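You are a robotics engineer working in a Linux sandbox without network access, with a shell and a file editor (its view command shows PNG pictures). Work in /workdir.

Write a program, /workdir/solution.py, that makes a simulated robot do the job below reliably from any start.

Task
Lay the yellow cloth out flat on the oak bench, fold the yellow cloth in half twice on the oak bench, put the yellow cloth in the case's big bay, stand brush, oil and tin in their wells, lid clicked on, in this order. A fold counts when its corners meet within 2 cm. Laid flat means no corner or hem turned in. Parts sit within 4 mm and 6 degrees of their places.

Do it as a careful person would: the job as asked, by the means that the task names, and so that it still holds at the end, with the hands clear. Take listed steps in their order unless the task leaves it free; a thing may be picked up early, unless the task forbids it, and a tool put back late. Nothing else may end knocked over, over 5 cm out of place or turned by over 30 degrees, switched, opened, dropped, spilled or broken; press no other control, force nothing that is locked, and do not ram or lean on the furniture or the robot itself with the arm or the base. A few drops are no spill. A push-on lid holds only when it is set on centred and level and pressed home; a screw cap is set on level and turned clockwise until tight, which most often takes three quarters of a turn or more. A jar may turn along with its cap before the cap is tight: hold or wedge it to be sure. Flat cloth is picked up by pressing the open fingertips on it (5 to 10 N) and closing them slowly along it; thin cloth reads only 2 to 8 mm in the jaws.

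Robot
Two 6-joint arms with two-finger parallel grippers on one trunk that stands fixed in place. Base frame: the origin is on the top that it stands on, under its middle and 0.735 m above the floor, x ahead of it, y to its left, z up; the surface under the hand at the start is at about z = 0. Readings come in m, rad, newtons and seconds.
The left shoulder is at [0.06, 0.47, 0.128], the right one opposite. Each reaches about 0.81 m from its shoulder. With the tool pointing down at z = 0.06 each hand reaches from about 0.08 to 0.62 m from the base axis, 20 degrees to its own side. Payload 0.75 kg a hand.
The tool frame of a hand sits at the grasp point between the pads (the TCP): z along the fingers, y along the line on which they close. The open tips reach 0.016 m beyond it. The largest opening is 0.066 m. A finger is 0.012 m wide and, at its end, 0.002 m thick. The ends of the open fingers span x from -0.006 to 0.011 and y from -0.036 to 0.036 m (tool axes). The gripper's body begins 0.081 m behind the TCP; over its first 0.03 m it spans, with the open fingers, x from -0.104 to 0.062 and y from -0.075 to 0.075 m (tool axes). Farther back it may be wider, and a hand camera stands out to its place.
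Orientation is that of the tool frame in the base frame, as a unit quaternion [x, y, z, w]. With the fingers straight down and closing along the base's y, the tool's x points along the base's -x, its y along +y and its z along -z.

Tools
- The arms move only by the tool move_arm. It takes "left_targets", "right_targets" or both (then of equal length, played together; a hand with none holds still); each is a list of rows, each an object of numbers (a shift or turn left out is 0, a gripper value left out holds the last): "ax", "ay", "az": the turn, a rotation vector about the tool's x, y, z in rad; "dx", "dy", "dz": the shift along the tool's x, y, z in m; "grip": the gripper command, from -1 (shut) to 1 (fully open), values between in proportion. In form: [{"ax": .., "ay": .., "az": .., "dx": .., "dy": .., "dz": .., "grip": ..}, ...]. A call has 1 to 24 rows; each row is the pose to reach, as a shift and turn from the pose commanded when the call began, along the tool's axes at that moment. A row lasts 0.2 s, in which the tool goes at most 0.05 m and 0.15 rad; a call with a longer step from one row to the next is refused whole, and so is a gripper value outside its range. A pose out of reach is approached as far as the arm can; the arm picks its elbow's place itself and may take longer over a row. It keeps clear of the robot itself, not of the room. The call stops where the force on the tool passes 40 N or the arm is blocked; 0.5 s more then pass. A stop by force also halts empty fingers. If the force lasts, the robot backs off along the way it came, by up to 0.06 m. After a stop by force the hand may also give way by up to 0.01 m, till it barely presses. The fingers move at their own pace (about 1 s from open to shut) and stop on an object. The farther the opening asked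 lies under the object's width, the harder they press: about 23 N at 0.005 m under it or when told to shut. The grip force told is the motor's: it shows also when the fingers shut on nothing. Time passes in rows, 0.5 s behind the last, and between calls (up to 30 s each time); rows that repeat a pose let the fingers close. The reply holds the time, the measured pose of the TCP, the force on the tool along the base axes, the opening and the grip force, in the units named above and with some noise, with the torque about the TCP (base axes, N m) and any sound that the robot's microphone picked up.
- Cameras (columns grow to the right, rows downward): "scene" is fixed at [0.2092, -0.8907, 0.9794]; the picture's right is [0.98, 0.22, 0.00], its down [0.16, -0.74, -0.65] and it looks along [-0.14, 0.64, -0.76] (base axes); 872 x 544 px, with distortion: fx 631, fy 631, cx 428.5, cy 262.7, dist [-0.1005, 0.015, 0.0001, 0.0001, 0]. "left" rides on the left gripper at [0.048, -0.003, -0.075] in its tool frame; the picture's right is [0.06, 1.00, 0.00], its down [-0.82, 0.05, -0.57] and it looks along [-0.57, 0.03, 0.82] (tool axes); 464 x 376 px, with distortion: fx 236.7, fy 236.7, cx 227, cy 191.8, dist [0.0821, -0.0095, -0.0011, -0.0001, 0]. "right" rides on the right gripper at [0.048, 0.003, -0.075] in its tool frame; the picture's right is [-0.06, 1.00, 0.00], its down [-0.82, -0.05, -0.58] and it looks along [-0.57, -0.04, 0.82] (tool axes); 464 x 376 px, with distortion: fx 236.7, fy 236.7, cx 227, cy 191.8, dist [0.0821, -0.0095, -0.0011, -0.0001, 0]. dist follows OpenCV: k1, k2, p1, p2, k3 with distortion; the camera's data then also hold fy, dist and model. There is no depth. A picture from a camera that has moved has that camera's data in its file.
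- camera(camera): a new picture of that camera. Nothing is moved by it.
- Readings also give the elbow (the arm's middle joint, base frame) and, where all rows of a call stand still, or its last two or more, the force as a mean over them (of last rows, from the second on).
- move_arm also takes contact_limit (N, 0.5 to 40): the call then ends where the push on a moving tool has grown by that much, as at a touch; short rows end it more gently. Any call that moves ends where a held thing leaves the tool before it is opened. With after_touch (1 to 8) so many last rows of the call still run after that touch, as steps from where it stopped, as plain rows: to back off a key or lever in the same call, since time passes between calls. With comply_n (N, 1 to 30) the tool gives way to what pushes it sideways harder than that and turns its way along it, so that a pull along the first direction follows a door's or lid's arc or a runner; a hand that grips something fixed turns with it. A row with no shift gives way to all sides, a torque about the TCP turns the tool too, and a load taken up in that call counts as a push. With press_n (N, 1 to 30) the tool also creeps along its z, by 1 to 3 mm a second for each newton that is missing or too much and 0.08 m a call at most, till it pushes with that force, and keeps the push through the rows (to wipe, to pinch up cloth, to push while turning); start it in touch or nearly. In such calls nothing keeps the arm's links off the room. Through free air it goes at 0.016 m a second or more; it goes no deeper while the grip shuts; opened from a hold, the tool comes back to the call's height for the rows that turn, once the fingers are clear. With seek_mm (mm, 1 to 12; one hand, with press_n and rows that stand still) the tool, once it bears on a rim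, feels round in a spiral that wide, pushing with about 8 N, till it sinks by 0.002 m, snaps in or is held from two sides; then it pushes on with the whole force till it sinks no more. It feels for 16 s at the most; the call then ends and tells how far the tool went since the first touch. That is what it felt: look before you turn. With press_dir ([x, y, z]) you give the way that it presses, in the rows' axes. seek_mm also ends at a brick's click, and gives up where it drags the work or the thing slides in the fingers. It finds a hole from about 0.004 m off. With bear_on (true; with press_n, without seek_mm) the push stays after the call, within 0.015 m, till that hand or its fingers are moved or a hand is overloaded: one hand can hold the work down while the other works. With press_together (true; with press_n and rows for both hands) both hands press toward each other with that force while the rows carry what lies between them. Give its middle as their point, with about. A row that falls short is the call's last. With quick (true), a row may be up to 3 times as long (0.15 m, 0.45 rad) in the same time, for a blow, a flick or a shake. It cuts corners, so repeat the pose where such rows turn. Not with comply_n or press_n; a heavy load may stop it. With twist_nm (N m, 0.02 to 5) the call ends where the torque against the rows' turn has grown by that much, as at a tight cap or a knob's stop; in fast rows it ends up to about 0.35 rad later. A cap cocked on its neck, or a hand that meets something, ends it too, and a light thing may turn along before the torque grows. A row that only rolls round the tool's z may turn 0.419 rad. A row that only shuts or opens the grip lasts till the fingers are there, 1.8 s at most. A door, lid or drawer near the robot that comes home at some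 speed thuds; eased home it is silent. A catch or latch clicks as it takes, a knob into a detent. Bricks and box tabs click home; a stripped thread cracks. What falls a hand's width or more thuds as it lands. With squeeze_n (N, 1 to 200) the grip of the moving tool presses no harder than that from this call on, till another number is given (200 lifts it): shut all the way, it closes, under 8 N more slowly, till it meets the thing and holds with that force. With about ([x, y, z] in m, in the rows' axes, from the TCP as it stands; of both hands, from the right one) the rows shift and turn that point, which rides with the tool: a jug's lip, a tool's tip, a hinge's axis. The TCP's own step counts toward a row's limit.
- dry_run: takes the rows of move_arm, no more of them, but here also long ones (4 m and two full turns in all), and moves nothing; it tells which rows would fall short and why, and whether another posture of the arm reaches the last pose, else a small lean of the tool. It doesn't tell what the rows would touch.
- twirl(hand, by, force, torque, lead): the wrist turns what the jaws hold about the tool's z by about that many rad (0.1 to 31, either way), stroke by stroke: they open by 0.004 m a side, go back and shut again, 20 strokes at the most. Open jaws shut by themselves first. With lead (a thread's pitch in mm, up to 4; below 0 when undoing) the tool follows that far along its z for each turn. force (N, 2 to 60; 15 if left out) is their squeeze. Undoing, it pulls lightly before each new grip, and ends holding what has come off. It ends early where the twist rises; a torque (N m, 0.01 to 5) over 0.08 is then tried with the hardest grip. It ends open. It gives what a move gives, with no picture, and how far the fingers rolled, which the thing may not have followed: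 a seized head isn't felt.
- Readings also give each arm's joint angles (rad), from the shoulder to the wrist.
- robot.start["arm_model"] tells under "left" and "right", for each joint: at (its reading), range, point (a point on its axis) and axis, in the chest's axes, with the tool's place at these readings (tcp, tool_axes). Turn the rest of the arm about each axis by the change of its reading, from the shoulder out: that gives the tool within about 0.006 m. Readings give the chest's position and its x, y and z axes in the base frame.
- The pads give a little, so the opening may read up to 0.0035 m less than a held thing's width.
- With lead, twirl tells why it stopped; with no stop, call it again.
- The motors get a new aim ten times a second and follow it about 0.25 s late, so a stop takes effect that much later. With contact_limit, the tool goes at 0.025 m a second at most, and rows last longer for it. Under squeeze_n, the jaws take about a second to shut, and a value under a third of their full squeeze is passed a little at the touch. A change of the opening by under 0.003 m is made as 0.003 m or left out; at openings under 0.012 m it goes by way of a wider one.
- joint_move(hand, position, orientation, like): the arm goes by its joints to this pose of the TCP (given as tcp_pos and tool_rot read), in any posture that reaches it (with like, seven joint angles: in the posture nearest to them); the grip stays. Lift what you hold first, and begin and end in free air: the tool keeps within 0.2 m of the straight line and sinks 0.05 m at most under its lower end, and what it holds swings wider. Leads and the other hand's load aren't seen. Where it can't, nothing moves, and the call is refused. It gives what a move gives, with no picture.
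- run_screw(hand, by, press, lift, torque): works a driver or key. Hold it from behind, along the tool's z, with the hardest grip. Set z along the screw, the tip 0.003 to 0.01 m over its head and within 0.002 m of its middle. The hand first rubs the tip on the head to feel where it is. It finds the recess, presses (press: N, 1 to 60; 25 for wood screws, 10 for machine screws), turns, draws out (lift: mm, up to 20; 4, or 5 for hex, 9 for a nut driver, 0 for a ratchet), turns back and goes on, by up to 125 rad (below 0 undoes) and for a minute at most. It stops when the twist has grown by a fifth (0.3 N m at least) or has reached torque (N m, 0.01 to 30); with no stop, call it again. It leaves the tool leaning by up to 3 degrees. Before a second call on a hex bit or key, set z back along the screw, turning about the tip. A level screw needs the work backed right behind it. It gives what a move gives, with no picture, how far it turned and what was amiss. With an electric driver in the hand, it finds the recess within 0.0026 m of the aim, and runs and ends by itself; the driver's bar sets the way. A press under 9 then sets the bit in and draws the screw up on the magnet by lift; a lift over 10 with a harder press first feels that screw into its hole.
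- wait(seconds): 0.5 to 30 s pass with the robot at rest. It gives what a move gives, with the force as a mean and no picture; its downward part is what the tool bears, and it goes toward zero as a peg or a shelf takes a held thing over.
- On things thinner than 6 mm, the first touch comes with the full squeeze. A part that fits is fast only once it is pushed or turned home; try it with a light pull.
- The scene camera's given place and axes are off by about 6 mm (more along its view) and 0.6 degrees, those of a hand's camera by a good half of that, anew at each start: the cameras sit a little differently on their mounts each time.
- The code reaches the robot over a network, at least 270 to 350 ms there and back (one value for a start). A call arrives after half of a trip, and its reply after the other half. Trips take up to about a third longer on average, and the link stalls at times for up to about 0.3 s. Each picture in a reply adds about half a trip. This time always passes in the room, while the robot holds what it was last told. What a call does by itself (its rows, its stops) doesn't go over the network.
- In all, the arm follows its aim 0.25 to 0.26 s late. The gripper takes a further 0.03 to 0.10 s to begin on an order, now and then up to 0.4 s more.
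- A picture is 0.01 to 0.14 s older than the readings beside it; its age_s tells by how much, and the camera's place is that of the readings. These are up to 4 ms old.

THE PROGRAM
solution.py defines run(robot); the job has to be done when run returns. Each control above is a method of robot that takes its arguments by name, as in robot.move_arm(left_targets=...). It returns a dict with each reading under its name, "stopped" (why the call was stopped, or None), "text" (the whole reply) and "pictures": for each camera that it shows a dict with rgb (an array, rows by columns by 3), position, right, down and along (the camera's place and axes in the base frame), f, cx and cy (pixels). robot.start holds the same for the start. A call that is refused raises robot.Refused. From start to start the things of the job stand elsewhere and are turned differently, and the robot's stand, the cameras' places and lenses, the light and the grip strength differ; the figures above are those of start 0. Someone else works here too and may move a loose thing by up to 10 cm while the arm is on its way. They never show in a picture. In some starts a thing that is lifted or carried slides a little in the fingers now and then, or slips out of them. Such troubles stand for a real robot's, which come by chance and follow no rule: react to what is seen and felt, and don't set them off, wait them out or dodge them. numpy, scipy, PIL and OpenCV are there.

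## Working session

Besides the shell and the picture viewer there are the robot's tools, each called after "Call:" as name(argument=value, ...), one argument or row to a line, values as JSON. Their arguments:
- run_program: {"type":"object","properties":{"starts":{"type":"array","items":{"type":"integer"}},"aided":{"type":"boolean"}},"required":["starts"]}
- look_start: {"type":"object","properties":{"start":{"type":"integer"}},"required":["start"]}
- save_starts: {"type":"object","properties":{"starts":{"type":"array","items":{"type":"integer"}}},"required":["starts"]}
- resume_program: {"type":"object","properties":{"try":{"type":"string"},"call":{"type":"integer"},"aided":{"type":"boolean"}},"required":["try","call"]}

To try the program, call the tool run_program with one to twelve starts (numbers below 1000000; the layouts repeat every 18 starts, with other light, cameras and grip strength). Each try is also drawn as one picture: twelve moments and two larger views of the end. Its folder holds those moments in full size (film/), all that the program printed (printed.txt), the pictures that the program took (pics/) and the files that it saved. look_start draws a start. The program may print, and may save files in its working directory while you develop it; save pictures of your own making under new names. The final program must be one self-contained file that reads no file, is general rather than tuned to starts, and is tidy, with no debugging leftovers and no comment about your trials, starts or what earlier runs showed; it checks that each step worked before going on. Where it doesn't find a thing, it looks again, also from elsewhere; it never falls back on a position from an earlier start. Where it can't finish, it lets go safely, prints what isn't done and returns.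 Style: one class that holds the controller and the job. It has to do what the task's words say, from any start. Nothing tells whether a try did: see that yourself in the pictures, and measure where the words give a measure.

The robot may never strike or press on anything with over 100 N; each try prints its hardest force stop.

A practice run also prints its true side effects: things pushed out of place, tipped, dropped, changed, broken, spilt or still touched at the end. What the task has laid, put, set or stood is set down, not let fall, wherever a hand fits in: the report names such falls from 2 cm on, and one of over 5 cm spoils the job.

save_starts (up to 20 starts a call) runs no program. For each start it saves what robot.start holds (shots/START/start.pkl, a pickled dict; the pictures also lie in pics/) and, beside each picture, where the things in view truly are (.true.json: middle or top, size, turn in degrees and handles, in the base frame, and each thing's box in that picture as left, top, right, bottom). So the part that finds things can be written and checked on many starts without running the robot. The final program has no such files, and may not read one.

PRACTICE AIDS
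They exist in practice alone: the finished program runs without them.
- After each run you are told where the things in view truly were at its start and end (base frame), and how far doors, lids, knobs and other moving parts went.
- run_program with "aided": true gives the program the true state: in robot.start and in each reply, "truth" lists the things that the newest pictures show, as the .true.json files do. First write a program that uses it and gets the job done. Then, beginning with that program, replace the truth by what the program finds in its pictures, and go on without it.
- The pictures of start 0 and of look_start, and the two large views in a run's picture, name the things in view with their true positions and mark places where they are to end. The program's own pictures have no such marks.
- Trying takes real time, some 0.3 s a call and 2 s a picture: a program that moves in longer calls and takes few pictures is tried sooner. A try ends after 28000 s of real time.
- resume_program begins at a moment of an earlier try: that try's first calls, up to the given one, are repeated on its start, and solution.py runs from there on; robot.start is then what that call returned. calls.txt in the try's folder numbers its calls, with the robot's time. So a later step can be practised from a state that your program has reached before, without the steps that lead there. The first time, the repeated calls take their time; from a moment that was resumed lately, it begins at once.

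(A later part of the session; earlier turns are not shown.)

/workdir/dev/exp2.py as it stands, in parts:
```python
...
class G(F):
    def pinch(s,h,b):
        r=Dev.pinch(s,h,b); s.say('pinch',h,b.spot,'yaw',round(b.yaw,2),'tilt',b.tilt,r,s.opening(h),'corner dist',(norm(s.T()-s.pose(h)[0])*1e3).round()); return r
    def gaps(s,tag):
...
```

Call:
run_program(
  starts=[2,3,4,7,13,14,15,20,0,1,5,6],
  aided=true,
)

```text
start 2: the program ran to its end; ended at 396 s after 172 calls; force stops 0; side effects: none; picture: runs/032_start2/film.png
truly, at the start (base frame, m): yellow cloth middle [0.191, 0.071, 0.016], its own corners [[0.175, 0.096, 0.001], [0.123, 0.018, 0.001], [0.254, -0.007, 0.001], [0.268, 0.199, 0.002]], 30% lying open; case's big bay top [0.287, -0.29, 0.005], turned -90.0 degrees; small wax tin middle [0.169, 0.306, 0.013], turned -39.0 degrees; small oil bottle middle [0.013, 0.286, 0.04], turned 151.0 degrees; round polish brush middle [0.383, 0.238, 0.032], turned 80.0 degrees; small wax tin lid middle [0.306, 0.433, 0.006], turned -13.0 degrees; small carton of corners middle [0.59, -0.481, 0.025], turned -86.0 degrees; small carton of zip pulls middle [0.59, -0.403, 0.029], turned -90.0 degrees; small carton of sliders middle [0.59, -0.325, 0.033], turned -93.0 degrees; small carton of clasps middle [0.59, 0.409, 0.029], turned -93.0 degrees; small carton of toggles middle [0.59, 0.331, 0.025], turned -85.0 degrees; small carton of strap ends middle [0.59, 0.487, 0.033], turned -91.0 degrees; care case middle [0.24, -0.29, 0.016], turned -90.0 degrees; small carton of key rings middle [0.59, 0.565, 0.025], turned -86.0 degrees
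truly, at the end (base frame, m): yellow cloth middle [0.264, 0.026, 0.004], its own corners [[0.14, 0.194, 0.021], [0.151, -0.097, 0.001], [0.374, -0.151, 0.003], [0.43, 0.13, 0.008]], 81% lying open; oak bench top [0.225, 0.035, 0.0], turned -90.0 degrees; case's big bay top [0.287, -0.29, 0.005], turned -90.0 degrees; small wax tin middle [0.169, 0.306, 0.013], turned -39.0 degrees; small oil bottle middle [0.013, 0.286, 0.04], turned 151.0 degrees; round polish brush middle [0.383, 0.238, 0.032], turned 80.0 degrees; small wax tin lid middle [0.306, 0.433, 0.006], turned -13.0 degrees; care case middle [0.24, -0.29, 0.016], turned -90.0 degrees

start 3: the program ran to its end; ended at 373 s after 167 calls; force stops 0; side effects: none; picture: runs/032_start3/film.png
truly, at the start (base frame, m): yellow cloth middle [0.19, 0.047, 0.019], its own corners [[0.139, 0.078, 0.001], [0.138, -0.014, 0.001], [0.257, 0.028, 0.001], [0.238, 0.2, 0.001]], 28% lying open; oak bench top [0.225, 0.035, 0.0], turned -90.0 degrees; case's big bay top [0.287, -0.29, 0.005], turned -90.0 degrees; small wax tin middle [0.013, 0.24, 0.013], turned -141.0 degrees; small oil bottle middle [0.24, 0.362, 0.04], turned -108.0 degrees; round polish brush middle [0.26, 0.246, 0.032], turned 51.0 degrees; small wax tin lid middle [0.233, 0.436, 0.006], turned -157.0 degrees; small carton of corners middle [0.59, -0.481, 0.025], turned -86.0 degrees; small carton of zip pulls middle [0.59, -0.403, 0.029], turned -90.0 degrees; small carton of sliders middle [0.59, -0.325, 0.033], turned -93.0 degrees; care case middle [0.24, -0.29, 0.016], turned -90.0 degrees; small carton of toggles middle [0.59, 0.331, 0.025], turned -85.0 degrees; small carton of clasps middle [0.59, 0.409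, 0.029], turned -93.0 degrees; small carton of strap ends middle [0.59, 0.487, 0.033], turned -91.0 degrees; small carton of key rings middle [0.59, 0.565, 0.025], turned -86.0 degrees
truly, at the end (base frame, m): yellow cloth middle [0.259, 0.06, 0.003], its own corners [[0.175, 0.193, 0.001], [0.124, -0.095, 0.001], [0.411, -0.06, 0.001], [0.377, 0.211, 0.001]], 87% lying open; oak bench top [0.225, 0.035, 0.0], turned -90.0 degrees; case's big bay top [0.287, -0.29, 0.005], turned -90.0 degrees; small wax tin middle [0.013, 0.24, 0.013], turned -141.0 degrees; small oil bottle middle [0.24, 0.362, 0.04], turned -108.0 degrees; round polish brush middle [0.26, 0.246, 0.032], turned 51.0 degrees; small wax tin lid middle [0.233, 0.436, 0.006], turned -157.0 degrees; small carton of toggles middle [0.59, 0.331, 0.025], turned -85.0 degrees; care case middle [0.24, -0.29, 0.016], turned -90.0 degrees; small carton of clasps middle [0.59, 0.409, 0.029], turned -93.0 degrees; small carton of sliders middle [0.59, -0.325, 0.033], turned -93.0 degrees; small carton of strap ends middle [0.59, 0.487, 0.033], turned -91.0 degrees; small carton of zip pulls middle [0.59, -0.403, 0.029], turned -90.0 degrees

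start 4: the program ran to its end; ended at 412 s after 177 calls; force stops 0; side effects: none; picture: runs/032_start4/film.png
truly, at the start (base frame, m): yellow cloth middle [0.21, 0.066, 0.022], its own corners [[0.178, 0.1, 0.001], [0.143, -0.011, 0.001], [0.245, 0.009, 0.001], [0.289, 0.169, 0.001]], 26% lying open; oak bench top [0.225, 0.035, 0.0], turned -90.0 degrees; case's big bay top [0.287, -0.29, 0.005], turned -90.0 degrees; small wax tin middle [0.179, 0.327, 0.013], turned 1.0 degrees; small oil bottle middle [0.396, 0.329, 0.04], turned -97.0 degrees; round polish brush middle [0.12, 0.235, 0.032], turned 133.0 degrees; small wax tin lid middle [0.021, 0.256, 0.006], turned -70.0 degrees; small carton of corners middle [0.59, -0.481, 0.025], turned -86.0 degrees; small carton of zip pulls middle [0.59, -0.403, 0.029], turned -90.0 degrees; small carton of sliders middle [0.59, -0.325, 0.033], turned -93.0 degrees; care case middle [0.24, -0.29, 0.016], turned -90.0 degrees; small carton of toggles middle [0.59, 0.331, 0.025], turned -85.0 degrees
truly, at the end (base frame, m): yellow cloth middle [0.287, 0.022, 0.002], its own corners [[0.433, -0.131, 0.002], [0.134, -0.103, 0.001], [0.141, 0.173, 0.018], [0.441, 0.165, 0.002]], 96% lying open; oak bench top [0.225, 0.035, 0.0], turned -90.0 degrees; case's big bay top [0.287, -0.29, 0.005], turned -90.0 degrees; small wax tin middle [0.179, 0.327, 0.013], turned 1.0 degrees; small oil bottle middle [0.396, 0.329, 0.04], turned -97.0 degrees; round polish brush middle [0.12, 0.235, 0.032], turned 133.0 degrees; small wax tin lid middle [0.021, 0.256, 0.006], turned -70.0 degrees; care case middle [0.24, -0.29, 0.016], turned -90.0 degrees

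start 7: the program ran to its end; ended at 343 s after 155 calls; force stops 0; side effects: care cloth is still touched; picture: runs/032_start7/film.png
truly, at the start (base frame, m): yellow cloth middle [0.212, 0.015, 0.014], its own corners [[0.174, 0.025, 0.001], [0.156, -0.068, 0.001], [0.34, -0.016, 0.001], [0.203, 0.177, 0.001]], 37% lying open; oak bench top [0.225, 0.035, 0.0], turned -90.0 degrees; case's big bay top [0.287, -0.29, 0.005], turned -90.0 degrees; small wax tin middle [0.245, 0.31, 0.013], turned -106.0 degrees; small oil bottle middle [0.242, 0.413, 0.04], turned 41.0 degrees; round polish brush middle [0.06, 0.328, 0.032], turned -37.0 degrees; small wax tin lid middle [0.359, 0.243, 0.006], turned 74.0 degrees; small carton of corners middle [0.59, -0.481, 0.025], turned -86.0 degrees; small carton of zip pulls middle [0.59, -0.403, 0.029], turned -90.0 degrees; small carton of sliders middle [0.59, -0.325, 0.033], turned -93.0 degrees; care case middle [0.24, -0.29, 0.016], turned -90.0 degrees; small carton of toggles middle [0.59, 0.331, 0.025], turned -85.0 degrees
truly, at the end (base frame, m): yellow cloth middle [0.267, 0.064, 0.005], its own corners [[0.353, 0.12, 0.004], [0.305, 0.135, 0.001], [0.315, 0.145, 0.002], [0.323, 0.144, 0.011]], 27% lying open; oak bench top [0.225, 0.035, 0.0], turned -90.0 degrees; case's big bay top [0.287, -0.29, 0.005], turned -90.0 degrees; small wax tin middle [0.245, 0.31, 0.013], turned -106.0 degrees; small oil bottle middle [0.242, 0.413, 0.04], turned 41.0 degrees; round polish brush middle [0.06, 0.328, 0.032], turned -37.0 degrees; small wax tin lid middle [0.359, 0.243, 0.006], turned 74.0 degrees; small carton of clasps middle [0.59, 0.409, 0.029], turned -93.0 degrees; small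 carton of key rings middle [0.59, 0.565, 0.025], turned -86.0 degrees; small carton of toggles middle [0.59, 0.331, 0.025], turned -85.0 degrees; care case middle [0.24, -0.29, 0.016], turned -90.0 degrees; small carton of sliders middle [0.59, -0.325, 0.033], turned -93.0 degrees

start 13: the program ran to its end; ended at 434 s after 180 calls; force stops 0; side effects: none; picture: runs/032_start13/film.png
truly, at the start (base frame, m): yellow cloth middle [0.238, 0.033, 0.016], its own corners [[0.206, 0.069, 0.001], [0.161, -0.026, 0.001], [0.299, -0.038, 0.001], [0.265, 0.174, 0.002]], 30% lying open; oak bench top [0.225, 0.035, 0.0], turned -90.0 degrees; small wax tin middle [-0.005, 0.255, 0.013], turned 74.0 degrees; small oil bottle middle [0.24, 0.317, 0.04], turned -78.0 degrees; round polish brush middle [0.412, 0.261, 0.032], turned -137.0 degrees; small wax tin lid middle [0.277, 0.457, 0.006], turned 69.0 degrees; small carton of corners middle [0.59, -0.481, 0.025], turned -86.0 degrees; small carton of zip pulls middle [0.59, -0.403, 0.029], turned -90.0 degrees; small carton of sliders middle [0.59, -0.325, 0.033], turned -93.0 degrees; care case middle [0.24, -0.29, 0.016], turned -90.0 degrees; small carton of toggles middle [0.59, 0.331, 0.025], turned -85.0 degrees; small carton of clasps middle [0.59, 0.409, 0.029], turned -93.0 degrees
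truly, at the end (base frame, m): yellow cloth middle [0.283, 0.033, 0.001], its own corners [[0.13, 0.195, 0.001], [0.137, -0.101, 0.001], [0.431, -0.133, 0.001], [0.409, 0.15, 0.004]], 97% lying open; oak bench top [0.225, 0.035, 0.0], turned -90.0 degrees; case's big bay top [0.287, -0.29, 0.005], turned -90.0 degrees; small wax tin middle [-0.005, 0.255, 0.013], turned 74.0 degrees; small oil bottle middle [0.24, 0.317, 0.04], turned -78.0 degrees; round polish brush middle [0.412, 0.261, 0.032], turned -137.0 degrees; small wax tin lid middle [0.277, 0.457, 0.006], turned 69.0 degrees; care case middle [0.24, -0.29, 0.016], turned -90.0 degrees

start 14: the program ran to its end; ended at 171 s after 79 calls; force stops 0; side effects: none; picture: runs/032_start14/film.png
truly, at the start (base frame, m): yellow cloth middle [0.25, 0.006, 0.016], its own corners [[0.222, 0.043, 0.001], [0.184, -0.024, 0.001], [0.31, -0.057, 0.001], [0.319, 0.133, 0.002]], 30% lying open; oak bench top [0.225, 0.035, 0.0], turned -90.0 degrees; case's big bay top [0.287, -0.29, 0.005], turned -90.0 degrees; small wax tin middle [0.15, 0.326, 0.013], turned -158.0 degrees; small oil bottle middle [0.229, 0.303, 0.04], turned -89.0 degrees; round polish brush middle [0.45, 0.31, 0.032], turned 25.0 degrees; small wax tin lid middle [0.22, 0.422, 0.006], turned -60.0 degrees; small carton of corners middle [0.59, -0.481, 0.025], turned -86.0 degrees; small carton of zip pulls middle [0.59, -0.403, 0.029], turned -90.0 degrees; small carton of sliders middle [0.59, -0.325, 0.033], turned -93.0 degrees; care case middle [0.24, -0.29, 0.016], turned -90.0 degrees; small carton of toggles middle [0.59, 0.331, 0.025], turned -85.0 degrees; small carton of clasps middle [0.59, 0.409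, 0.029], turned -93.0 degrees
truly, at the end (base frame, m): yellow cloth middle [0.368, 0.039, 0.001], its own corners [[0.196, 0.18, 0.001], [0.228, -0.126, 0.002], [0.521, -0.095, 0.006], [0.501, 0.201, 0.008]], 96% lying open; oak bench top [0.225, 0.035, 0.0], turned -90.0 degrees; case's big bay top [0.287, -0.29, 0.005], turned -90.0 degrees; small wax tin middle [0.15, 0.326, 0.013], turned -158.0 degrees; small oil bottle middle [0.229, 0.303, 0.04], turned -89.0 degrees; round polish brush middle [0.45, 0.31, 0.032], turned 25.0 degrees; small wax tin lid middle [0.22, 0.422, 0.006], turned -60.0 degrees; small carton of toggles middle [0.59, 0.331, 0.025], turned -85.0 degrees; small carton of sliders middle [0.59, -0.325, 0.033], turned -93.0 degrees; small carton of clasps middle [0.59, 0.409, 0.029], turned -93.0 degrees; small carton of zip pulls middle [0.59, -0.403, 0.029], turned -90.0 degrees; care case middle [0.24, -0.29, 0.016], turned -90.0 degrees; small carton of strap ends middle [0.59, 0.487, 0.033], turned -91.0 degrees

start 15: the program ran to its end; ended at 464 s after 206 calls; force stops 0; side effects: none; picture: runs/032_start15/film.png
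truly, at the start (base frame, m): yellow cloth middle [0.221, 0.058, 0.013], its own corners [[0.186, 0.065, 0.001], [0.171, -0.03, 0.001], [0.294, -0.008, 0.001], [0.244, 0.217, 0.001]], 34% lying open; oak bench top [0.225, 0.035, 0.0], turned -90.0 degrees; case's big bay top [0.287, -0.29, 0.005], turned -90.0 degrees; small wax tin middle [0.024, 0.211, 0.013], turned -126.0 degrees; small oil bottle middle [0.14, 0.307, 0.04], turned 14.0 degrees; round polish brush middle [0.306, 0.376, 0.032], turned -52.0 degrees; small wax tin lid middle [0.407, 0.239, 0.006], turned 48.0 degrees; small carton of corners middle [0.59, -0.481, 0.025], turned -86.0 degrees; small carton of zip pulls middle [0.59, -0.403, 0.029], turned -90.0 degrees; small carton of toggles middle [0.59, 0.331, 0.025], turned -85.0 degrees; small carton of sliders middle [0.59, -0.325, 0.033], turned -93.0 degrees; small carton of clasps middle [0.59, 0.409, 0.029], turned -93.0 degrees; small carton of strap ends middle [0.59, 0.487, 0.033], turned -91.0 degrees; care case middle [0.24, -0.29, 0.016], turned -90.0 degrees; small carton of key rings middle [0.59, 0.565, 0.025], turned -86.0 degrees
truly, at the end (base frame, m): yellow cloth middle [0.287, 0.05, 0.001], its own corners [[0.439, 0.206, 0.001], [0.142, 0.192, 0.006], [0.135, -0.108, 0.01], [0.418, -0.074, 0.001]], 98% lying open; oak bench top [0.225, 0.035, 0.0], turned -90.0 degrees; case's big bay top [0.287, -0.29, 0.005], turned -90.0 degrees; small wax tin middle [0.024, 0.211, 0.013], turned -126.0 degrees; small oil bottle middle [0.14, 0.307, 0.04], turned 14.0 degrees; round polish brush middle [0.306, 0.376, 0.032], turned -52.0 degrees; small wax tin lid middle [0.407, 0.239, 0.006], turned 48.0 degrees; care case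 middle [0.24, -0.29, 0.016], turned -90.0 degrees

start 20: the program ran to its end; ended at 331 s after 162 calls; force stops 1, the hardest at 41 N; side effects: none; picture: runs/032_start20/film.png
truly, at the start (base frame, m): yellow cloth middle [0.191, 0.071, 0.016], its own corners [[0.175, 0.096, 0.001], [0.123, 0.018, 0.001], [0.254, -0.007, 0.001], [0.268, 0.199, 0.002]], 30% lying open; oak bench top [0.225, 0.035, 0.0], turned -90.0 degrees; case's big bay top [0.287, -0.29, 0.005], turned -90.0 degrees; small wax tin middle [0.169, 0.306, 0.013], turned -39.0 degrees; small oil bottle middle [0.013, 0.286, 0.04], turned 151.0 degrees; round polish brush middle [0.383, 0.238, 0.032], turned 80.0 degrees; small wax tin lid middle [0.306, 0.433, 0.006], turned -13.0 degrees; small carton of corners middle [0.59, -0.481, 0.025], turned -86.0 degrees; small carton of zip pulls middle [0.59, -0.403, 0.029], turned -90.0 degrees; small carton of toggles middle [0.59, 0.331, 0.025], turned -85.0 degrees; small carton of clasps middle [0.59, 0.409, 0.029], turned -93.0 degrees; small carton of sliders middle [0.59, -0.325, 0.033], turned -93.0 degrees; small carton of strap ends middle [0.59, 0.487, 0.033], turned -91.0 degrees; care case middle [0.24, -0.29, 0.016], turned -90.0 degrees; small carton of key rings middle [0.59, 0.565, 0.025], turned -86.0 degrees
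truly, at the end (base frame, m): yellow cloth middle [0.206, 0.106, 0.005], its own corners [[0.379, 0.121, 0.001], [0.172, -0.029, 0.001], [0.285, 0.07, 0.008], [0.146, 0.285, 0.014]], 55% lying open; oak bench top [0.225, 0.035, 0.0], turned -90.0 degrees; case's big bay top [0.287, -0.29, 0.005], turned -90.0 degrees; small wax tin middle [0.14, 0.314, 0.013], turned -38.0 degrees; small oil bottle middle [0.013, 0.286, 0.04], turned 151.0 degrees; round polish brush middle [0.383, 0.238, 0.032], turned 80.0 degrees; small wax tin lid middle [0.306, 0.433, 0.006], turned -13.0 degrees; small carton of corners middle [0.59, -0.481, 0.025], turned -86.0 degrees; small carton of zip pulls middle [0.59, -0.403, 0.029], turned -90.0 degrees; small carton of toggles middle [0.59, 0.331, 0.025], turned -85.0 degrees; small carton of sliders middle [0.59, -0.325, 0.033], turned -93.0 degrees; small carton of clasps middle [0.59, 0.409, 0.029], turned -93.0 degrees; care case middle [0.24, -0.29, 0.016], turned -90.0 degrees

start 0: the program ran to its end; ended at 382 s after 228 calls; force stops 3, the hardest at 48 N; side effects: care brush is still touched; picture: runs/032_start0/film.png
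truly, at the start (base frame, m): yellow cloth middle [0.263, 0.084, 0.017], its own corners [[0.242, 0.12, 0.005], [0.179, 0.042, 0.001], [0.315, 0.001, 0.001], [0.354, 0.211, 0.001]], 30% lying open; oak bench top [0.225, 0.035, 0.0], turned -90.0 degrees; case's big bay top [0.287, -0.29, 0.005], turned -90.0 degrees; small wax tin middle [0.319, 0.235, 0.013], turned 169.0 degrees; small oil bottle middle [0.348, 0.383, 0.04], turned 137.0 degrees; round polish brush middle [0.129, 0.34, 0.032], turned -48.0 degrees; small wax tin lid middle [0.096, 0.184, 0.006], turned 71.0 degrees; small carton of corners middle [0.59, -0.481, 0.025], turned -86.0 degrees; small carton of zip pulls middle [0.59, -0.403, 0.029], turned -90.0 degrees; small carton of sliders middle [0.59, -0.325, 0.033], turned -93.0 degrees; care case middle [0.24, -0.29, 0.016], turned -90.0 degrees; small carton of toggles middle [0.59, 0.331, 0.025], turned -85.0 degrees; small carton of clasps middle [0.59, 0.409, 0.029], turned -93.0 degrees; small carton of strap ends middle [0.59, 0.487, 0.033], turned -91.0 degrees
truly, at the end (base frame, m): yellow cloth middle [0.263, 0.084, 0.017], its own corners [[0.242, 0.12, 0.005], [0.179, 0.042, 0.001], [0.315, 0.001, 0.001], [0.354, 0.211, 0.001]], 30% lying open; oak bench top [0.225, 0.035, 0.0], turned -90.0 degrees; case's big bay top [0.286, -0.29, 0.005], turned -91.0 degrees; small wax tin middle [0.128, -0.222, 0.018], turned 88.0 degrees; small oil bottle middle [0.127, -0.291, 0.045], turned -173.0 degrees; round polish brush middle [0.129, -0.36, 0.043], turned -154.0 degrees; small wax tin lid middle [0.128, -0.222, 0.026], turned 19.0 degrees; small carton of strap ends middle [0.59, 0.487, 0.033], turned -91.0 degrees; small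 carton of clasps middle [0.59, 0.409, 0.029], turned -93.0 degrees; small carton of key rings middle [0.59, 0.565, 0.025], turned -86.0 degrees; small carton of toggles middle [0.59, 0.331, 0.025], turned -85.0 degrees; small carton of corners middle [0.59, -0.481, 0.025], turned -86.0 degrees; small carton of zip pulls middle [0.59, -0.403, 0.029], turned -90.0 degrees; small carton of sliders middle [0.59, -0.325, 0.033], turned -93.0 degrees; care case middle [0.239, -0.289, 0.016], turned -91.0 degrees

start 1: the program ran to its end; ended at 357 s after 216 calls; force stops 2, the hardest at 40 N; side effects: none; picture: runs/032_start1/film.png
truly, at the start (base frame, m): yellow cloth middle [0.249, 0.031, 0.011], its own corners [[0.173, 0.045, 0.001], [0.193, -0.045, 0.001], [0.315, -0.023, 0.004], [0.277, 0.191, 0.001]], 33% lying open; oak bench top [0.225, 0.035, 0.0], turned -90.0 degrees; case's big bay top [0.287, -0.29, 0.005], turned -90.0 degrees; small wax tin middle [0.006, 0.218, 0.013], turned -139.0 degrees; small oil bottle middle [0.153, 0.14, 0.04], turned -56.0 degrees; round polish brush middle [0.242, 0.228, 0.032], turned -42.0 degrees; small wax tin lid middle [0.231, 0.431, 0.006], turned 65.0 degrees; small carton of corners middle [0.59, -0.481, 0.025], turned -86.0 degrees; small carton of zip pulls middle [0.59, -0.403, 0.029], turned -90.0 degrees; small carton of sliders middle [0.59, -0.325, 0.033], turned -93.0 degrees; care case middle [0.24, -0.29, 0.016], turned -90.0 degrees; small carton of toggles middle [0.59, 0.331, 0.025], turned -85.0 degrees; small carton of clasps middle [0.59, 0.409, 0.029], turned -93.0 degrees; small carton of strap ends middle [0.59, 0.487, 0.033], turned -91.0 degrees
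truly, at the end (base frame, m): yellow cloth middle [0.248, 0.027, 0.009], its own corners [[0.172, 0.043, 0.001], [0.19, -0.049, 0.001], [0.318, -0.025, 0.005], [0.277, 0.191, 0.001]], 34% lying open; oak bench top [0.225, 0.035, 0.0], turned -90.0 degrees; case's big bay top [0.277, -0.282, 0.005], turned -91.0 degrees; small wax tin middle [0.117, -0.215, 0.018], turned -154.0 degrees; small oil bottle middle [0.118, -0.285, 0.045], turned 70.0 degrees; round polish brush middle [0.116, -0.348, 0.037], turned -63.0 degrees; small wax tin lid middle [0.078, -0.189, 0.038], turned -31.0 degrees; small carton of strap ends middle [0.59, 0.487, 0.033], turned -91.0 degrees; small carton of clasps middle [0.59, 0.409, 0.029], turned -93.0 degrees; small carton of key rings middle [0.59, 0.565, 0.025], turned -86.0 degrees; small carton of toggles middle [0.59, 0.331, 0.025], turned -85.0 degrees; small carton of corners middle [0.59, -0.481, 0.025], turned -86.0 degrees; small carton of zip pulls middle [0.59, -0.403, 0.029], turned -90.0 degrees; care case middle [0.23, -0.281, 0.016], turned -91.0 degrees; small carton of sliders middle [0.59, -0.325, 0.033], turned -93.0 degrees

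start 5: the program ran to its end; ended at 412 s after 230 calls; force stops 3, the hardest at 45 N; side effects: none; picture: runs/032_start5/film.png
truly, at the start (base frame, m): yellow cloth middle [0.269, 0.05, 0.014], its own corners [[0.238, 0.076, 0.001], [0.211, -0.003, 0.001], [0.359, 0.028, 0.001], [0.29, 0.2, 0.002]], 33% lying open; case's big bay top [0.287, -0.29, 0.005], turned -90.0 degrees; small wax tin middle [0.04, 0.143, 0.013], turned -170.0 degrees; small oil bottle middle [0.092, 0.254, 0.04], turned -79.0 degrees; round polish brush middle [0.123, 0.165, 0.032], turned 13.0 degrees; small wax tin lid middle [0.352, 0.395, 0.006], turned 38.0 degrees; small carton of corners middle [0.59, -0.481, 0.025], turned -86.0 degrees; small carton of zip pulls middle [0.59, -0.403, 0.029], turned -90.0 degrees; small carton of sliders middle [0.59, -0.325, 0.033], turned -93.0 degrees; small carton of toggles middle [0.59, 0.331, 0.025], turned -85.0 degrees; care case middle [0.24, -0.29, 0.016], turned -90.0 degrees; small carton of clasps middle [0.59, 0.409, 0.029], turned -93.0 degrees; small carton of strap ends middle [0.59, 0.487, 0.033], turned -91.0 degrees
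truly, at the end (base frame, m): yellow cloth middle [0.269, 0.05, 0.014], its own corners [[0.238, 0.076, 0.001], [0.211, -0.003, 0.001], [0.359, 0.028, 0.001], [0.29, 0.2, 0.002]], 33% lying open; case's big bay top [0.282, -0.294, 0.005], turned -89.0 degrees; small wax tin middle [0.115, -0.227, 0.031], turned 144.0 degrees; small oil bottle middle [0.108, -0.278, 0.036], turned 47.0 degrees; round polish brush middle [0.126, -0.365, 0.037], turned 11.0 degrees; small wax tin lid middle [0.121, -0.221, 0.04], turned -59.0 degrees; small carton of strap ends middle [0.59, 0.487, 0.033], turned -91.0 degrees; small carton of clasps middle [0.59, 0.409, 0.029], turned -93.0 degrees; small carton of key rings middle [0.59, 0.565, 0.025], turned -86.0 degrees; small carton of toggles middle [0.59, 0.331, 0.025], turned -85.0 degrees; small carton of corners middle [0.59, -0.481, 0.025], turned -86.0 degrees; small carton of zip pulls middle [0.59, -0.403, 0.029], turned -90.0 degrees; small carton of sliders middle [0.59, -0.325, 0.033], turned -93.0 degrees; care case middle [0.235, -0.295, 0.016], turned -89.0 degrees

start 6: the program ran to its end; ended at 388 s after 222 calls; force stops 0; side effects: none; picture: runs/032_start6/film.png
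truly, at the start (base frame, m): yellow cloth middle [0.309, 0.033, 0.013], its own corners [[0.282, 0.065, 0.001], [0.224, -0.008, 0.001], [0.347, -0.029, 0.001], [0.393, 0.16, 0.001]], 32% lying open; oak bench top [0.225, 0.035, 0.0], turned -90.0 degrees; small wax tin middle [0.09, 0.083, 0.013], turned -143.0 degrees; small oil bottle middle [0.367, 0.392, 0.04], turned -118.0 degrees; round polish brush middle [0.249, 0.447, 0.032], turned -102.0 degrees; small wax tin lid middle [0.169, 0.206, 0.006], turned -66.0 degrees; small carton of corners middle [0.59, -0.481, 0.025], turned -86.0 degrees; small carton of zip pulls middle [0.59, -0.403, 0.029], turned -90.0 degrees; small carton of sliders middle [0.59, -0.325, 0.033], turned -93.0 degrees; small carton of toggles middle [0.59, 0.331, 0.025], turned -85.0 degrees; care case middle [0.24, -0.29, 0.016], turned -90.0 degrees; small carton of clasps middle [0.59, 0.409, 0.029], turned -93.0 degrees; small carton of strap ends middle [0.59, 0.487, 0.033], turned -91.0 degrees
truly, at the end (base frame, m): yellow cloth middle [0.309, 0.032, 0.01], its own corners [[0.28, 0.067, 0.001], [0.224, -0.009, 0.001], [0.347, -0.029, 0.001], [0.39, 0.161, 0.001]], 31% lying open; oak bench top [0.225, 0.035, 0.0], turned -90.0 degrees; case's big bay top [0.284, -0.289, 0.005], turned -88.0 degrees; small wax tin middle [0.122, -0.228, 0.018], turned 109.0 degrees; small oil bottle middle [0.124, -0.298, 0.045], turned -171.0 degrees; round polish brush middle [0.133, -0.361, 0.042], turned 128.0 degrees; small wax tin lid middle [0.122, -0.229, 0.036], turned -9.0 degrees; small carton of strap ends middle [0.59, 0.487, 0.033], turned -91.0 degrees; small carton of clasps middle [0.59, 0.409, 0.029], turned -93.0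 degrees; small carton of key rings middle [0.59, 0.565, 0.025], turned -86.0 degrees; small carton of corners middle [0.59, -0.481, 0.025], turned -86.0 degrees; small carton of toggles middle [0.59, 0.331, 0.025], turned -85.0 degrees; small carton of zip pulls middle [0.59, -0.403, 0.029], turned -90.0 degrees; small carton of sliders middle [0.59, -0.325, 0.033], turned -93.0 degrees; care case middle [0.237, -0.29, 0.016], turned -88.0 degrees
```

```bash
cd /workdir; cat > dev/lg.sh <<'E'
#!/bin/bash
# lg.sh RUN PATTERN WIDTH
for r in $(echo $1 | tr ',' ' '); do echo "== $r"; sed "s/'stops so far[^']*',\? \?//; s/np.float64//g; s/array//g" /workdir/runs/$r/log.txt | grep -v "! \[\]" | grep -E "$2" | sed -E 's/^\[([0-9]+) t=[0-9]+ rt=[0-9]+\]/\1/' | cut -c1-${3:-160}; done
E
chmod +x dev/lg.sh; tail -qn1 runs/032_*/log.txt | tr '\n' ' '; python3 dev/maps.py 032_start2,032_start3,032_start4,032_start7,032_start13,032_start14,032_start15,032_start20 9 200
```

```text
[228 t=381 rt=541] END [216 t=357 rt=496] END [180 t=433 rt=1054] END [79 t=170 rt=383] END [206 t=464 rt=1032] END [172 t=395 rt=1037] END [162 t=330 rt=749] END [167 t=373 rt=940] END [177 t=412 rt=1092] END [230 t=411 rt=589] END [222 t=387 rt=532] END [155 t=343 rt=890] END 
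```

View /workdir/tmp/a.png

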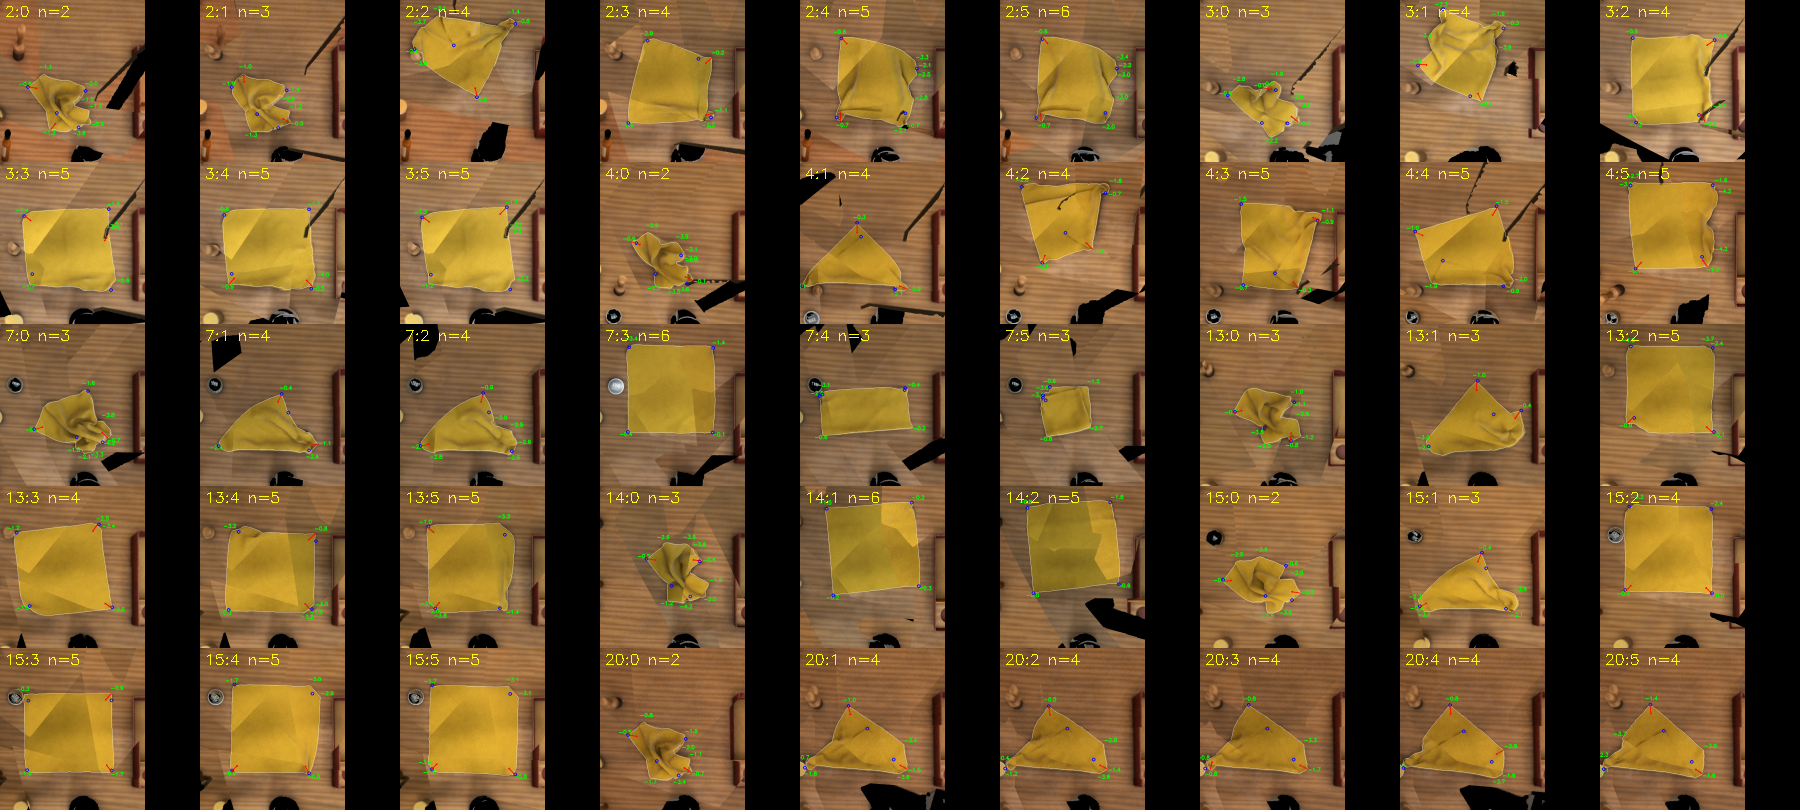

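```bash
cd /workdir; dev/lg.sh 032_start2,032_start3,032_start20,032_start14 "pinch|span|!|tight|Err" 150 | sed 's/corner dist//; s/CLOTH //'
```

```text
== 032_start2
11 pinch left [0.2669 0.1861] yaw -0.19 tilt 0.0 True 0.002  [113. 204. 176.   3.]
17 pinch right [0.1233 0.1115] yaw 0.9 tilt 0.15 False 0.0  [ 34.  81. 159. 144.]
33 pinch left [0.304  0.1426] yaw -1.5 tilt 0.0 True 0.0015  [122. 204. 169.  53.]
39 pinch right [ 0.146  -0.0129] yaw -0.51 tilt 0.0 True 0.0018  [103.  37. 101. 223.]
52 span 0.316 0.0015 0.0018 [[202, 48, 91], [259, -117, 294], [262, 68, 405], [214, 254, 249]] 0.18 0.411
69 pinch left [0.2479 0.0264] yaw -1.33 tilt 0.0 True 0.0015  [ 20. 273. 166. 246.]
75 pinch right [ 0.4956 -0.103 ] yaw 3.22 tilt 0.0 True 0.002  [255.  16. 200. 340.]
80 span 0.280 0.0018 0.0018 [[352, 191, 359], [354, -102, 333], [393, -7, 160], [368, 128, 78]] 0.15 0.359
99 pinch left [ 0.1714 -0.097 ] yaw 0.24 tilt 0.0 True 0.002  [270.   8. 206. 337.]
105 pinch right [ 0.3647 -0.0922] yaw 3.87 tilt 0.0 True 0.0025  [345. 189.  22. 223.]
112 span 0.231 0.002 0.0025 [[360, 162, 36], [356, 170, 333], [357, -81, 347], [352, -129, 113]] 0.11 0.351
133 pinch left [0.4363 0.144 ] yaw -0.83 tilt 0.0 True 0.0015  [ 18. 264. 321. 265.]
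136    ! ['right hand out of reach, approached as far as the arm can: row 7 (row 7: the arm would meet the other arm; short by 0.034 m and 0.07 rad)']
136 pinch right [0.1568 0.155 ] yaw 1.55 tilt 0.3 False 0.0415  [161. 212. 210. 212.]
158 pinch left [0.4373 0.1397] yaw -0.88 tilt 0.0 True 0.0018  [ 18. 268. 319. 262.]
163 pinch right [0.1552 0.1525] yaw 1.64 tilt 0.3 True 0.0063  [250.  13. 229. 316.]
168 span 0.279 0.0018 0.0025 [[346, 185, 360], [347, -90, 323], [383, -140, 125], [382, 147, 78]] 0.16 0.36
== 032_start3
13 pinch left [0.2633 0.0622] yaw -0.16 tilt 0.0 True 0.0014  [125. 135.  44. 153.]
18 pinch right [ 0.1511 -0.042 ] yaw -0.69 tilt 0.0 True 0.0018  [113.  31.  98. 239.]
29 span 0.216 0.0014 0.0016 [[269, 24, 56], [224, -61, 300], [259, 145, 281], [243, 230, 180]] 0.14 0.362
46 pinch left [0.349  0.2218] yaw -3.25 tilt 0.0 True 0.0018  [190. 306. 212.   8.]
51 pinch right [0.2284 0.0127] yaw 2.01 tilt 0.0 True 0.0014  [ 30. 249. 327. 205.]
56 span 0.235 0.002 0.0014 [[334, -55, 309], [366, -109, 54], [368, 178, 56], [340, 163, 331]] 0.14 0.346
73 pinch left [ 0.1534 -0.0713] yaw -0.99 tilt 0.0 True 0.0022  [ 11. 270. 356. 224.]
79 pinch right [ 0.4278 -0.0987] yaw 3.76 tilt 0.0 True 0.0018  [234.   9. 265. 372.]
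85 span 0.282 0.0029 0.0018 [[350, 189, 307], [332, -90, 326], [350, -95, 78], [339, 201, 91]] 0.12 0.344
104 pinch left [0.3811 0.2036] yaw -0.67 tilt 0.0 True 0.0014  [185. 375. 280.   7.]
109 pinch right [ 0.3134 -0.0838] yaw 1.07 tilt 0.0 False 0.0  [287. 169. 117. 272.]
129 pinch left [0.15   0.1889] yaw 0.85 tilt 0.0 True 0.0022  [ 24. 276. 359. 222.]
134 pinch right [ 0.1435 -0.0944] yaw -0.82 tilt 0.0 True 0.0018  [273.  21. 254. 379.]
139 span 0.286 0.0029 0.0018 [[350, 192, 300], [333, -84, 334], [354, -95, 73], [337, 201, 91]] 0.12 0.357
157 pinch left [0.3755 0.2085] yaw -0.66 tilt 0.0 True 0.0016  [185. 374. 280.   7.]
162 pinch right [ 0.4061 -0.0711] yaw 0.84 tilt 0.0 False 0.0  [331. 266.  18. 253.]
== 032_start20
48 pinch left [0.266  0.1861] yaw -0.18 tilt 0.0 True 0.0017  [112. 204. 176.   3.]
54 pinch right [ 0.1407 -0.017 ] yaw -0.56 tilt 0.0 True 0.0017  [ 99.  37. 110. 200.]
72 span 0.389 0.0017 0.0017 [[362, 53, 123], [325, -153, 297], [398, 20, 237], [349, 241, 340]] 0.24 0.356
74    ! ['stopped in row 18 (left hand): the force on the tool passed its limit at 41 N (the readings are from after the stop); the commanded pose is 
88 pinch left [0.3582 0.1233] yaw -1.36 tilt 0.0 False 0.0  [ 33. 222.  76. 251.]
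101 pinch left [0.3579 0.1233] yaw -1.41 tilt 0.0 False 0.0  [ 39. 221.  77. 250.]
115 pinch left [0.1533 0.2602] yaw 1.33 tilt 0.15 True 0.0023  [245. 287. 230.  16.]
120 pinch right [ 0.1515 -0.0744] yaw -0.46 tilt 0.0 True 0.0017  [285.  36. 177. 329.]
131 span 0.379 0.0023 0.0017 [[383, 63, 134], [327, -152, 299], [389, 33, 234], [347, 255, 337]] 0.21 0.359
147 pinch left [0.3608 0.1195] yaw -1.51 tilt 0.0 False 0.0  [ 37. 223.  74. 257.]
160 pinch left [0.362  0.1192] yaw -1.46 tilt 0.0 False 0.0  [ 32. 224.  72. 259.]
== 032_start14
15 pinch left [0.3167 0.1198] yaw -0.17 tilt 0.0 True 0.0019  [107. 181. 162.  11.]
20 pinch right [ 0.3127 -0.0533] yaw -0.11 tilt 0.0 True 0.0127  [121. 131.  26. 145.]
36 span 0.297 0.0019 0.0127 [[236, 170, 52], [207, -116, 69], [259, -99, 348], [232, 190, 348]] 0.14 0.359
59 pinch left [0.4903 0.197 ] yaw -0.72 tilt 0.0 True 0.0019  [282. 396. 288.  18.]
64 pinch right [ 0.5099 -0.0942] yaw 0.85 tilt 0.15 False 0.0  [395. 269.  31. 264.]
```

```bash
cd /workdir; dev/lg.sh 032_start7 "pinch|CLOTH|corner|GAPS|!|tight|Err|area" 150 | sed 's/corner dist//; s/CLOTH //' | grep -v " pic " | tail -32;  dev/lg.sh 032_start15,032_start13 "pinch|span|area|!|tight|Err" 150 | sed 's/corner dist//; s/CLOTH //'
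```

```text
44 area 0.042245333396430315 (([0.2702, 0.1045, 0.18  , 0.3999]), (0.02439309820734429), ([0.0379, 0.0009, 0.0068, 0.021 ]))
48 pinch left [0.3166 0.0127] yaw -2.01 tilt 0.0 True 0.0014  [ 53. 204.  15. 258.]
53 pinch right [ 0.1495 -0.109 ] yaw -0.1 tilt 0.0 False 0.0003  [135.  30. 201. 319.]
66  [[263, -19, 1], [124, -101, 13], [332, 2, 1], [143, 226, 1]] 0.45 0.03
66 area 0.042695155735153686 (([0.2494, 0.2783, 0.3404, 0.189 ]), (0.02754709786998515), ([0.0003, 0.0386, 0.0177, 0.0684]))
70 pinch left [0.1439 0.2133] yaw 0.31 tilt 0.0 True 0.0018  [243. 298. 268.   4.]
75 pinch right [0.317  0.0049] yaw 1.27 tilt 0.0 True 0.0014  [ 44. 204.   6. 237.]
82 span 0.279 0.0018 0.0014 [[219, 209, 56], [204, -66, 42], [226, -96, 335], [230, 190, 333]] 0.11 0.349
99  [[193, 200, 4], [191, -104, 6], [494, -106, 3], [496, 195, 1]] 0.96 0.012
99 area 0.09633843821956158 (([0.3105, 0.3104, 0.3114, 0.3133]), (0.007306309589573708), ([0.001 , 0.0076, 0.0097, 0.0115]))
103 pinch left [0.49   0.1841] yaw -0.8 tilt 0.0 True 0.0018  [278. 389. 277.   4.]
108 pinch right [ 0.4867 -0.0943] yaw 0.77 tilt 0.0 True 0.0018  [388. 269.   5. 256.]
109 hang [[404, 228, 60], [413, -60, 52], [437, -62, 332], [439, 209, 338]] 0.14 0.352
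113 corner left [0.3229 0.2259] True 1.801022119316084
114 corner right [ 0.3452 -0.0773] True 1.8079378427884127
114 half [[325, 229, 1], [347, -76, 1], [175, -69, 139], [176, 215, 141]] 0.54 0.153
116 down [[322, 228, 1], [350, -77, 1], [328, -63, 13], [306, 214, 9]] 0.46 0.023
118 fold1 [[322, 229, 1], [350, -77, 1], [343, -75, 2], [327, 219, 1]] 0.5 0.018
118 GAPS fold1 [(0, 3, 11), (1, 2, 7)]
124 area 0.04749529388160094 (([0.3161, 0.1483, 0.3076, 0.1594]), (0.008210601957828686), ([0.0021, 0.0007, 0.0092, 0.0153]))
128 pinch left [ 0.3344 -0.077 ] yaw -1.96 tilt 0.3 True 0.0021  [297.  13.   6. 286.]
133 pinch right [ 0.2156 -0.0918] yaw -0.64 tilt 0.0 True 0.0021  [313.  97.  93. 306.]
134 hang [[451, 98, 47], [444, 62, 330], [448, 58, 334], [455, 112, 70]] 0.08 0.347
138 corner left [0.3169 0.1139] True 2.305908386208727
139 corner right [ 0.3411 -0.0469] True 2.1611701055536425
139 half [[344, 90, 8], [188, 67, 143], [193, 63, 147], [314, 115, 12]] 0.28 0.166
141 down [[344, 91, 5], [296, 100, 9], [302, 97, 12], [314, 115, 12]] 0.27 0.037
142    ! ["right hand out of reach, approached as far as the arm can: row 1 (row 1: the arm can't take that pose from this posture; short by 0.0 m and
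143 fold2 [[354, 121, 4], [306, 136, 1], [316, 146, 2], [324, 145, 11]] 0.29 0.037
143 GAPS fold2 [(0, 1, 50), (0, 2, 45), (0, 3, 39), (1, 2, 14), (1, 3, 22), (2, 3, 12)]
149 area 0.026646542696020924 (([0.1679, 0.1498, 0.173 , 0.1757]), (0.01715696994091564), ([0.0063, 0.0103, 0.0034, 0.0257]))
155 pinch right [0.3384 0.0671] yaw 1.73 tilt 0.3 False 0.0  [ 90. 113. 119. 116.]
== 032_start15
44 area 0.03203765907169323 (([0.1361, 0.2172, 0.1839, 0.2263]), (0.025527817231703144), ([0.0007, 0.0137, 0.0224, 0.0213]))
49 pinch left [0.2391 0.2059] yaw -3.03 tilt 0.0 True 0.002  [135. 229. 204.   7.]
55 pinch right [ 0.1976 -0.0479] yaw 2.97 tilt 0.0 True 0.0025  [ 99.  28. 100. 219.]
66 span 0.318 0.002 0.0025 [[333, -28, 179], [323, -115, 319], [438, -13, 210], [354, 206, 335]] 0.35 0.358
77 area 0.04147609504949636 (([0.4131, 0.2642, 0.1138, 0.1697]), (0.037829326016636126), ([0.0333, 0.0326, 0.002 , 0.0059]))
81 pinch left [0.1508 0.221 ] yaw 0.5 tilt 0.15 True 0.0018  [245. 283. 268.   4.]
86 pinch right [0.3245 0.0137] yaw 1.2 tilt 0.0 True 0.0015  [ 30. 190.  16. 230.]
92 span 0.275 0.0025 0.0015 [[240, 213, 64], [210, -63, 44], [226, -102, 350], [234, 183, 336]] 0.11 0.351
104 area 0.0955857522924416 (([0.3076, 0.3146, 0.3087, 0.3097]), (0.00851727422827044), ([0.0016, 0.0113, 0.0192, 0.0003]))
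108 pinch left [0.2099 0.2011] yaw -2.34 tilt 0.0 True 0.0015  [  7. 289. 397. 280.]
113 pinch right [ 0.2028 -0.0928] yaw 2.38 tilt 0.0 True 0.0015  [268.  13. 284. 402.]
117 span 0.280 0.0015 0.0015 [[354, 188, 334], [344, -98, 352], [378, -102, 57], [346, 196, 71]] 0.15 0.352
132 area 0.08830649287985538 (([0.3166, 0.2804, 0.313 , 0.282 ]), (0.00263433392819378), ([0.0077, 0.0068, 0.0012, 0.0033]))
137 pinch left [ 0.1457 -0.0931] yaw -0.91 tilt 0.0 True 0.0015  [278.  21. 225. 351.]
142 pinch right [ 0.4072 -0.0908] yaw 0.81 tilt 0.0 True 0.0018  [369. 228.  29. 266.]
146 span 0.244 0.0015 0.0018 [[364, 180, 54], [353, 170, 357], [327, -68, 332], [365, -90, 59]] 0.13 0.357
160 area 0.09532186587657131 (([0.3097, 0.3202, 0.3161, 0.2986]), (0.014283064427580476), ([0.0155, 0.0289, 0.0075, 0.0057]))
164 pinch left [0.1459 0.1789] yaw -2.36 tilt 0.0 True 0.002  [285.  10. 274. 368.]
169 pinch right [ 0.1401 -0.0857] yaw 2.07 tilt 0.0 True 0.0018  [383. 241.  29. 250.]
174 span 0.264 0.0022 0.003 [[362, 212, 62], [348, 178, 348], [360, -117, 349], [339, -73, 49]] 0.1 0.35
189 area 0.09723404784980323 (([0.3158, 0.3152, 0.3087, 0.3142]), (0.009403151159908734), ([0.0073, 0.0249, 0.0076, 0.0111]))
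193 pinch left [0.1513 0.1805] yaw 0.81 tilt 0.0 True 0.0015  [277.  12. 286. 357.]
198 pinch right [ 0.1356 -0.1026] yaw -0.82 tilt 0.0 True 0.0015  [395. 258.  22. 252.]
202 span 0.269 0.0015 0.0015 [[398, 212, 76], [349, 181, 352], [348, -98, 356], [352, -74, 70]] 0.18 0.356
== 032_start13
10 area 0.0276310842560302 (([0.1405, 0.2765, 0.1514, 0.1691]), (0.03598058400051275), ([0.0056, 0.0216, 0.0559, 0.0032]))
15 pinch left [0.2652 0.1673] yaw 0.28 tilt 0.0 True 0.0018  [102. 207. 191.   6.]
20 pinch right [ 0.1713 -0.0253] yaw 1.47 tilt 0.0 True 0.0014  [ 98.  25. 107. 195.]
31 span 0.297 0.0018 0.0015 [[311, -41, 192], [365, -117, 199], [358, 34, 131], [350, 192, 343]] 0.21 0.35
42 area 0.05333537152679137 (([0.1628, 0.2859, 0.3396, 0.2895]), (0.03405378734593263), ([0.0047, 0.0501, 0.0019, 0.0549]))
46 pinch left [0.36   0.0247] yaw -1.58 tilt 0.0 True 0.0015  [104. 174.  18. 261.]
51 pinch right [ 0.2564 -0.1227] yaw 1.0 tilt 0.15 True 0.0018  [ 84.   4. 185. 328.]
63 span 0.275 0.0015 0.0018 [[214, -103, 56], [231, -98, 336], [229, 184, 359], [218, 197, 69]] 0.14 0.359
77 area 0.09337963128011954 (([0.3107, 0.3141, 0.3081, 0.3037]), (0.032037846246893924), ([0.0017, 0.0173, 0.0074, 0.0323]))
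81 pinch left [0.2327 0.1936] yaw -2.33 tilt 0.0 True 0.002  [294. 373. 250.  13.]
86 pinch right [ 0.1988 -0.095 ] yaw 2.37 tilt 0.0 True 0.0013  [ 11. 274. 396. 262.]
91 span 0.292 0.002 0.0013 [[353, -111, 347], [359, -53, 52], [401, 233, 93], [344, 190, 327]] 0.13 0.355
104 area 0.09531567040536672 (([0.3171, 0.3133, 0.3099, 0.3068]), (0.0287413861720391), ([0.0391, 0.003 , 0.0103, 0.0068]))
108 pinch left [ 0.149  -0.0914] yaw -0.6 tilt 0.0 True 0.0014  [ 19. 277. 391. 261.]
113 pinch right [ 0.4321 -0.0424] yaw 0.96 tilt 0.0 True 0.0022  [258.  11. 263. 365.]
117 span 0.280 0.0014 0.0022 [[352, 185, 358], [342, -97, 348], [378, -121, 66], [356, 178, 60]] 0.15 0.358
131 area 0.08892252633431934 (([0.279 , 0.3059, 0.2944, 0.3193]), (0.011086983910330571), ([0.0162, 0.0015, 0.0145, 0.0077]))
136 pinch left [ 0.1445 -0.0887] yaw -0.85 tilt 0.0 True 0.0015  [265.  11. 224. 342.]
142 pinch right [ 0.3993 -0.103 ] yaw 3.9 tilt 0.0 True 0.0018  [372. 222.  29. 248.]
147 span 0.240 0.0015 0.0018 [[376, 205, 73], [349, 166, 347], [323, -75, 332], [346, -82, 72]] 0.14 0.351
162 area 0.09128911273158555 (([0.2767, 0.3111, 0.3238, 0.3177]), (0.019437214111688045), ([0.0234, 0.0009, 0.0415, 0.008 ]))
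166 pinch left [0.4249 0.1925] yaw -0.69 tilt 0.0 True 0.0018  [ 20. 257. 350. 256.]
171 pinch right [0.1481 0.17  ] yaw 0.86 tilt 0.45 True 0.002  [253.  16. 206. 335.]
176 span 0.282 0.002 0.002 [[356, 190, 356], [348, -95, 328], [358, -155, 85], [335, 124, 69]] 0.15 0.356
```

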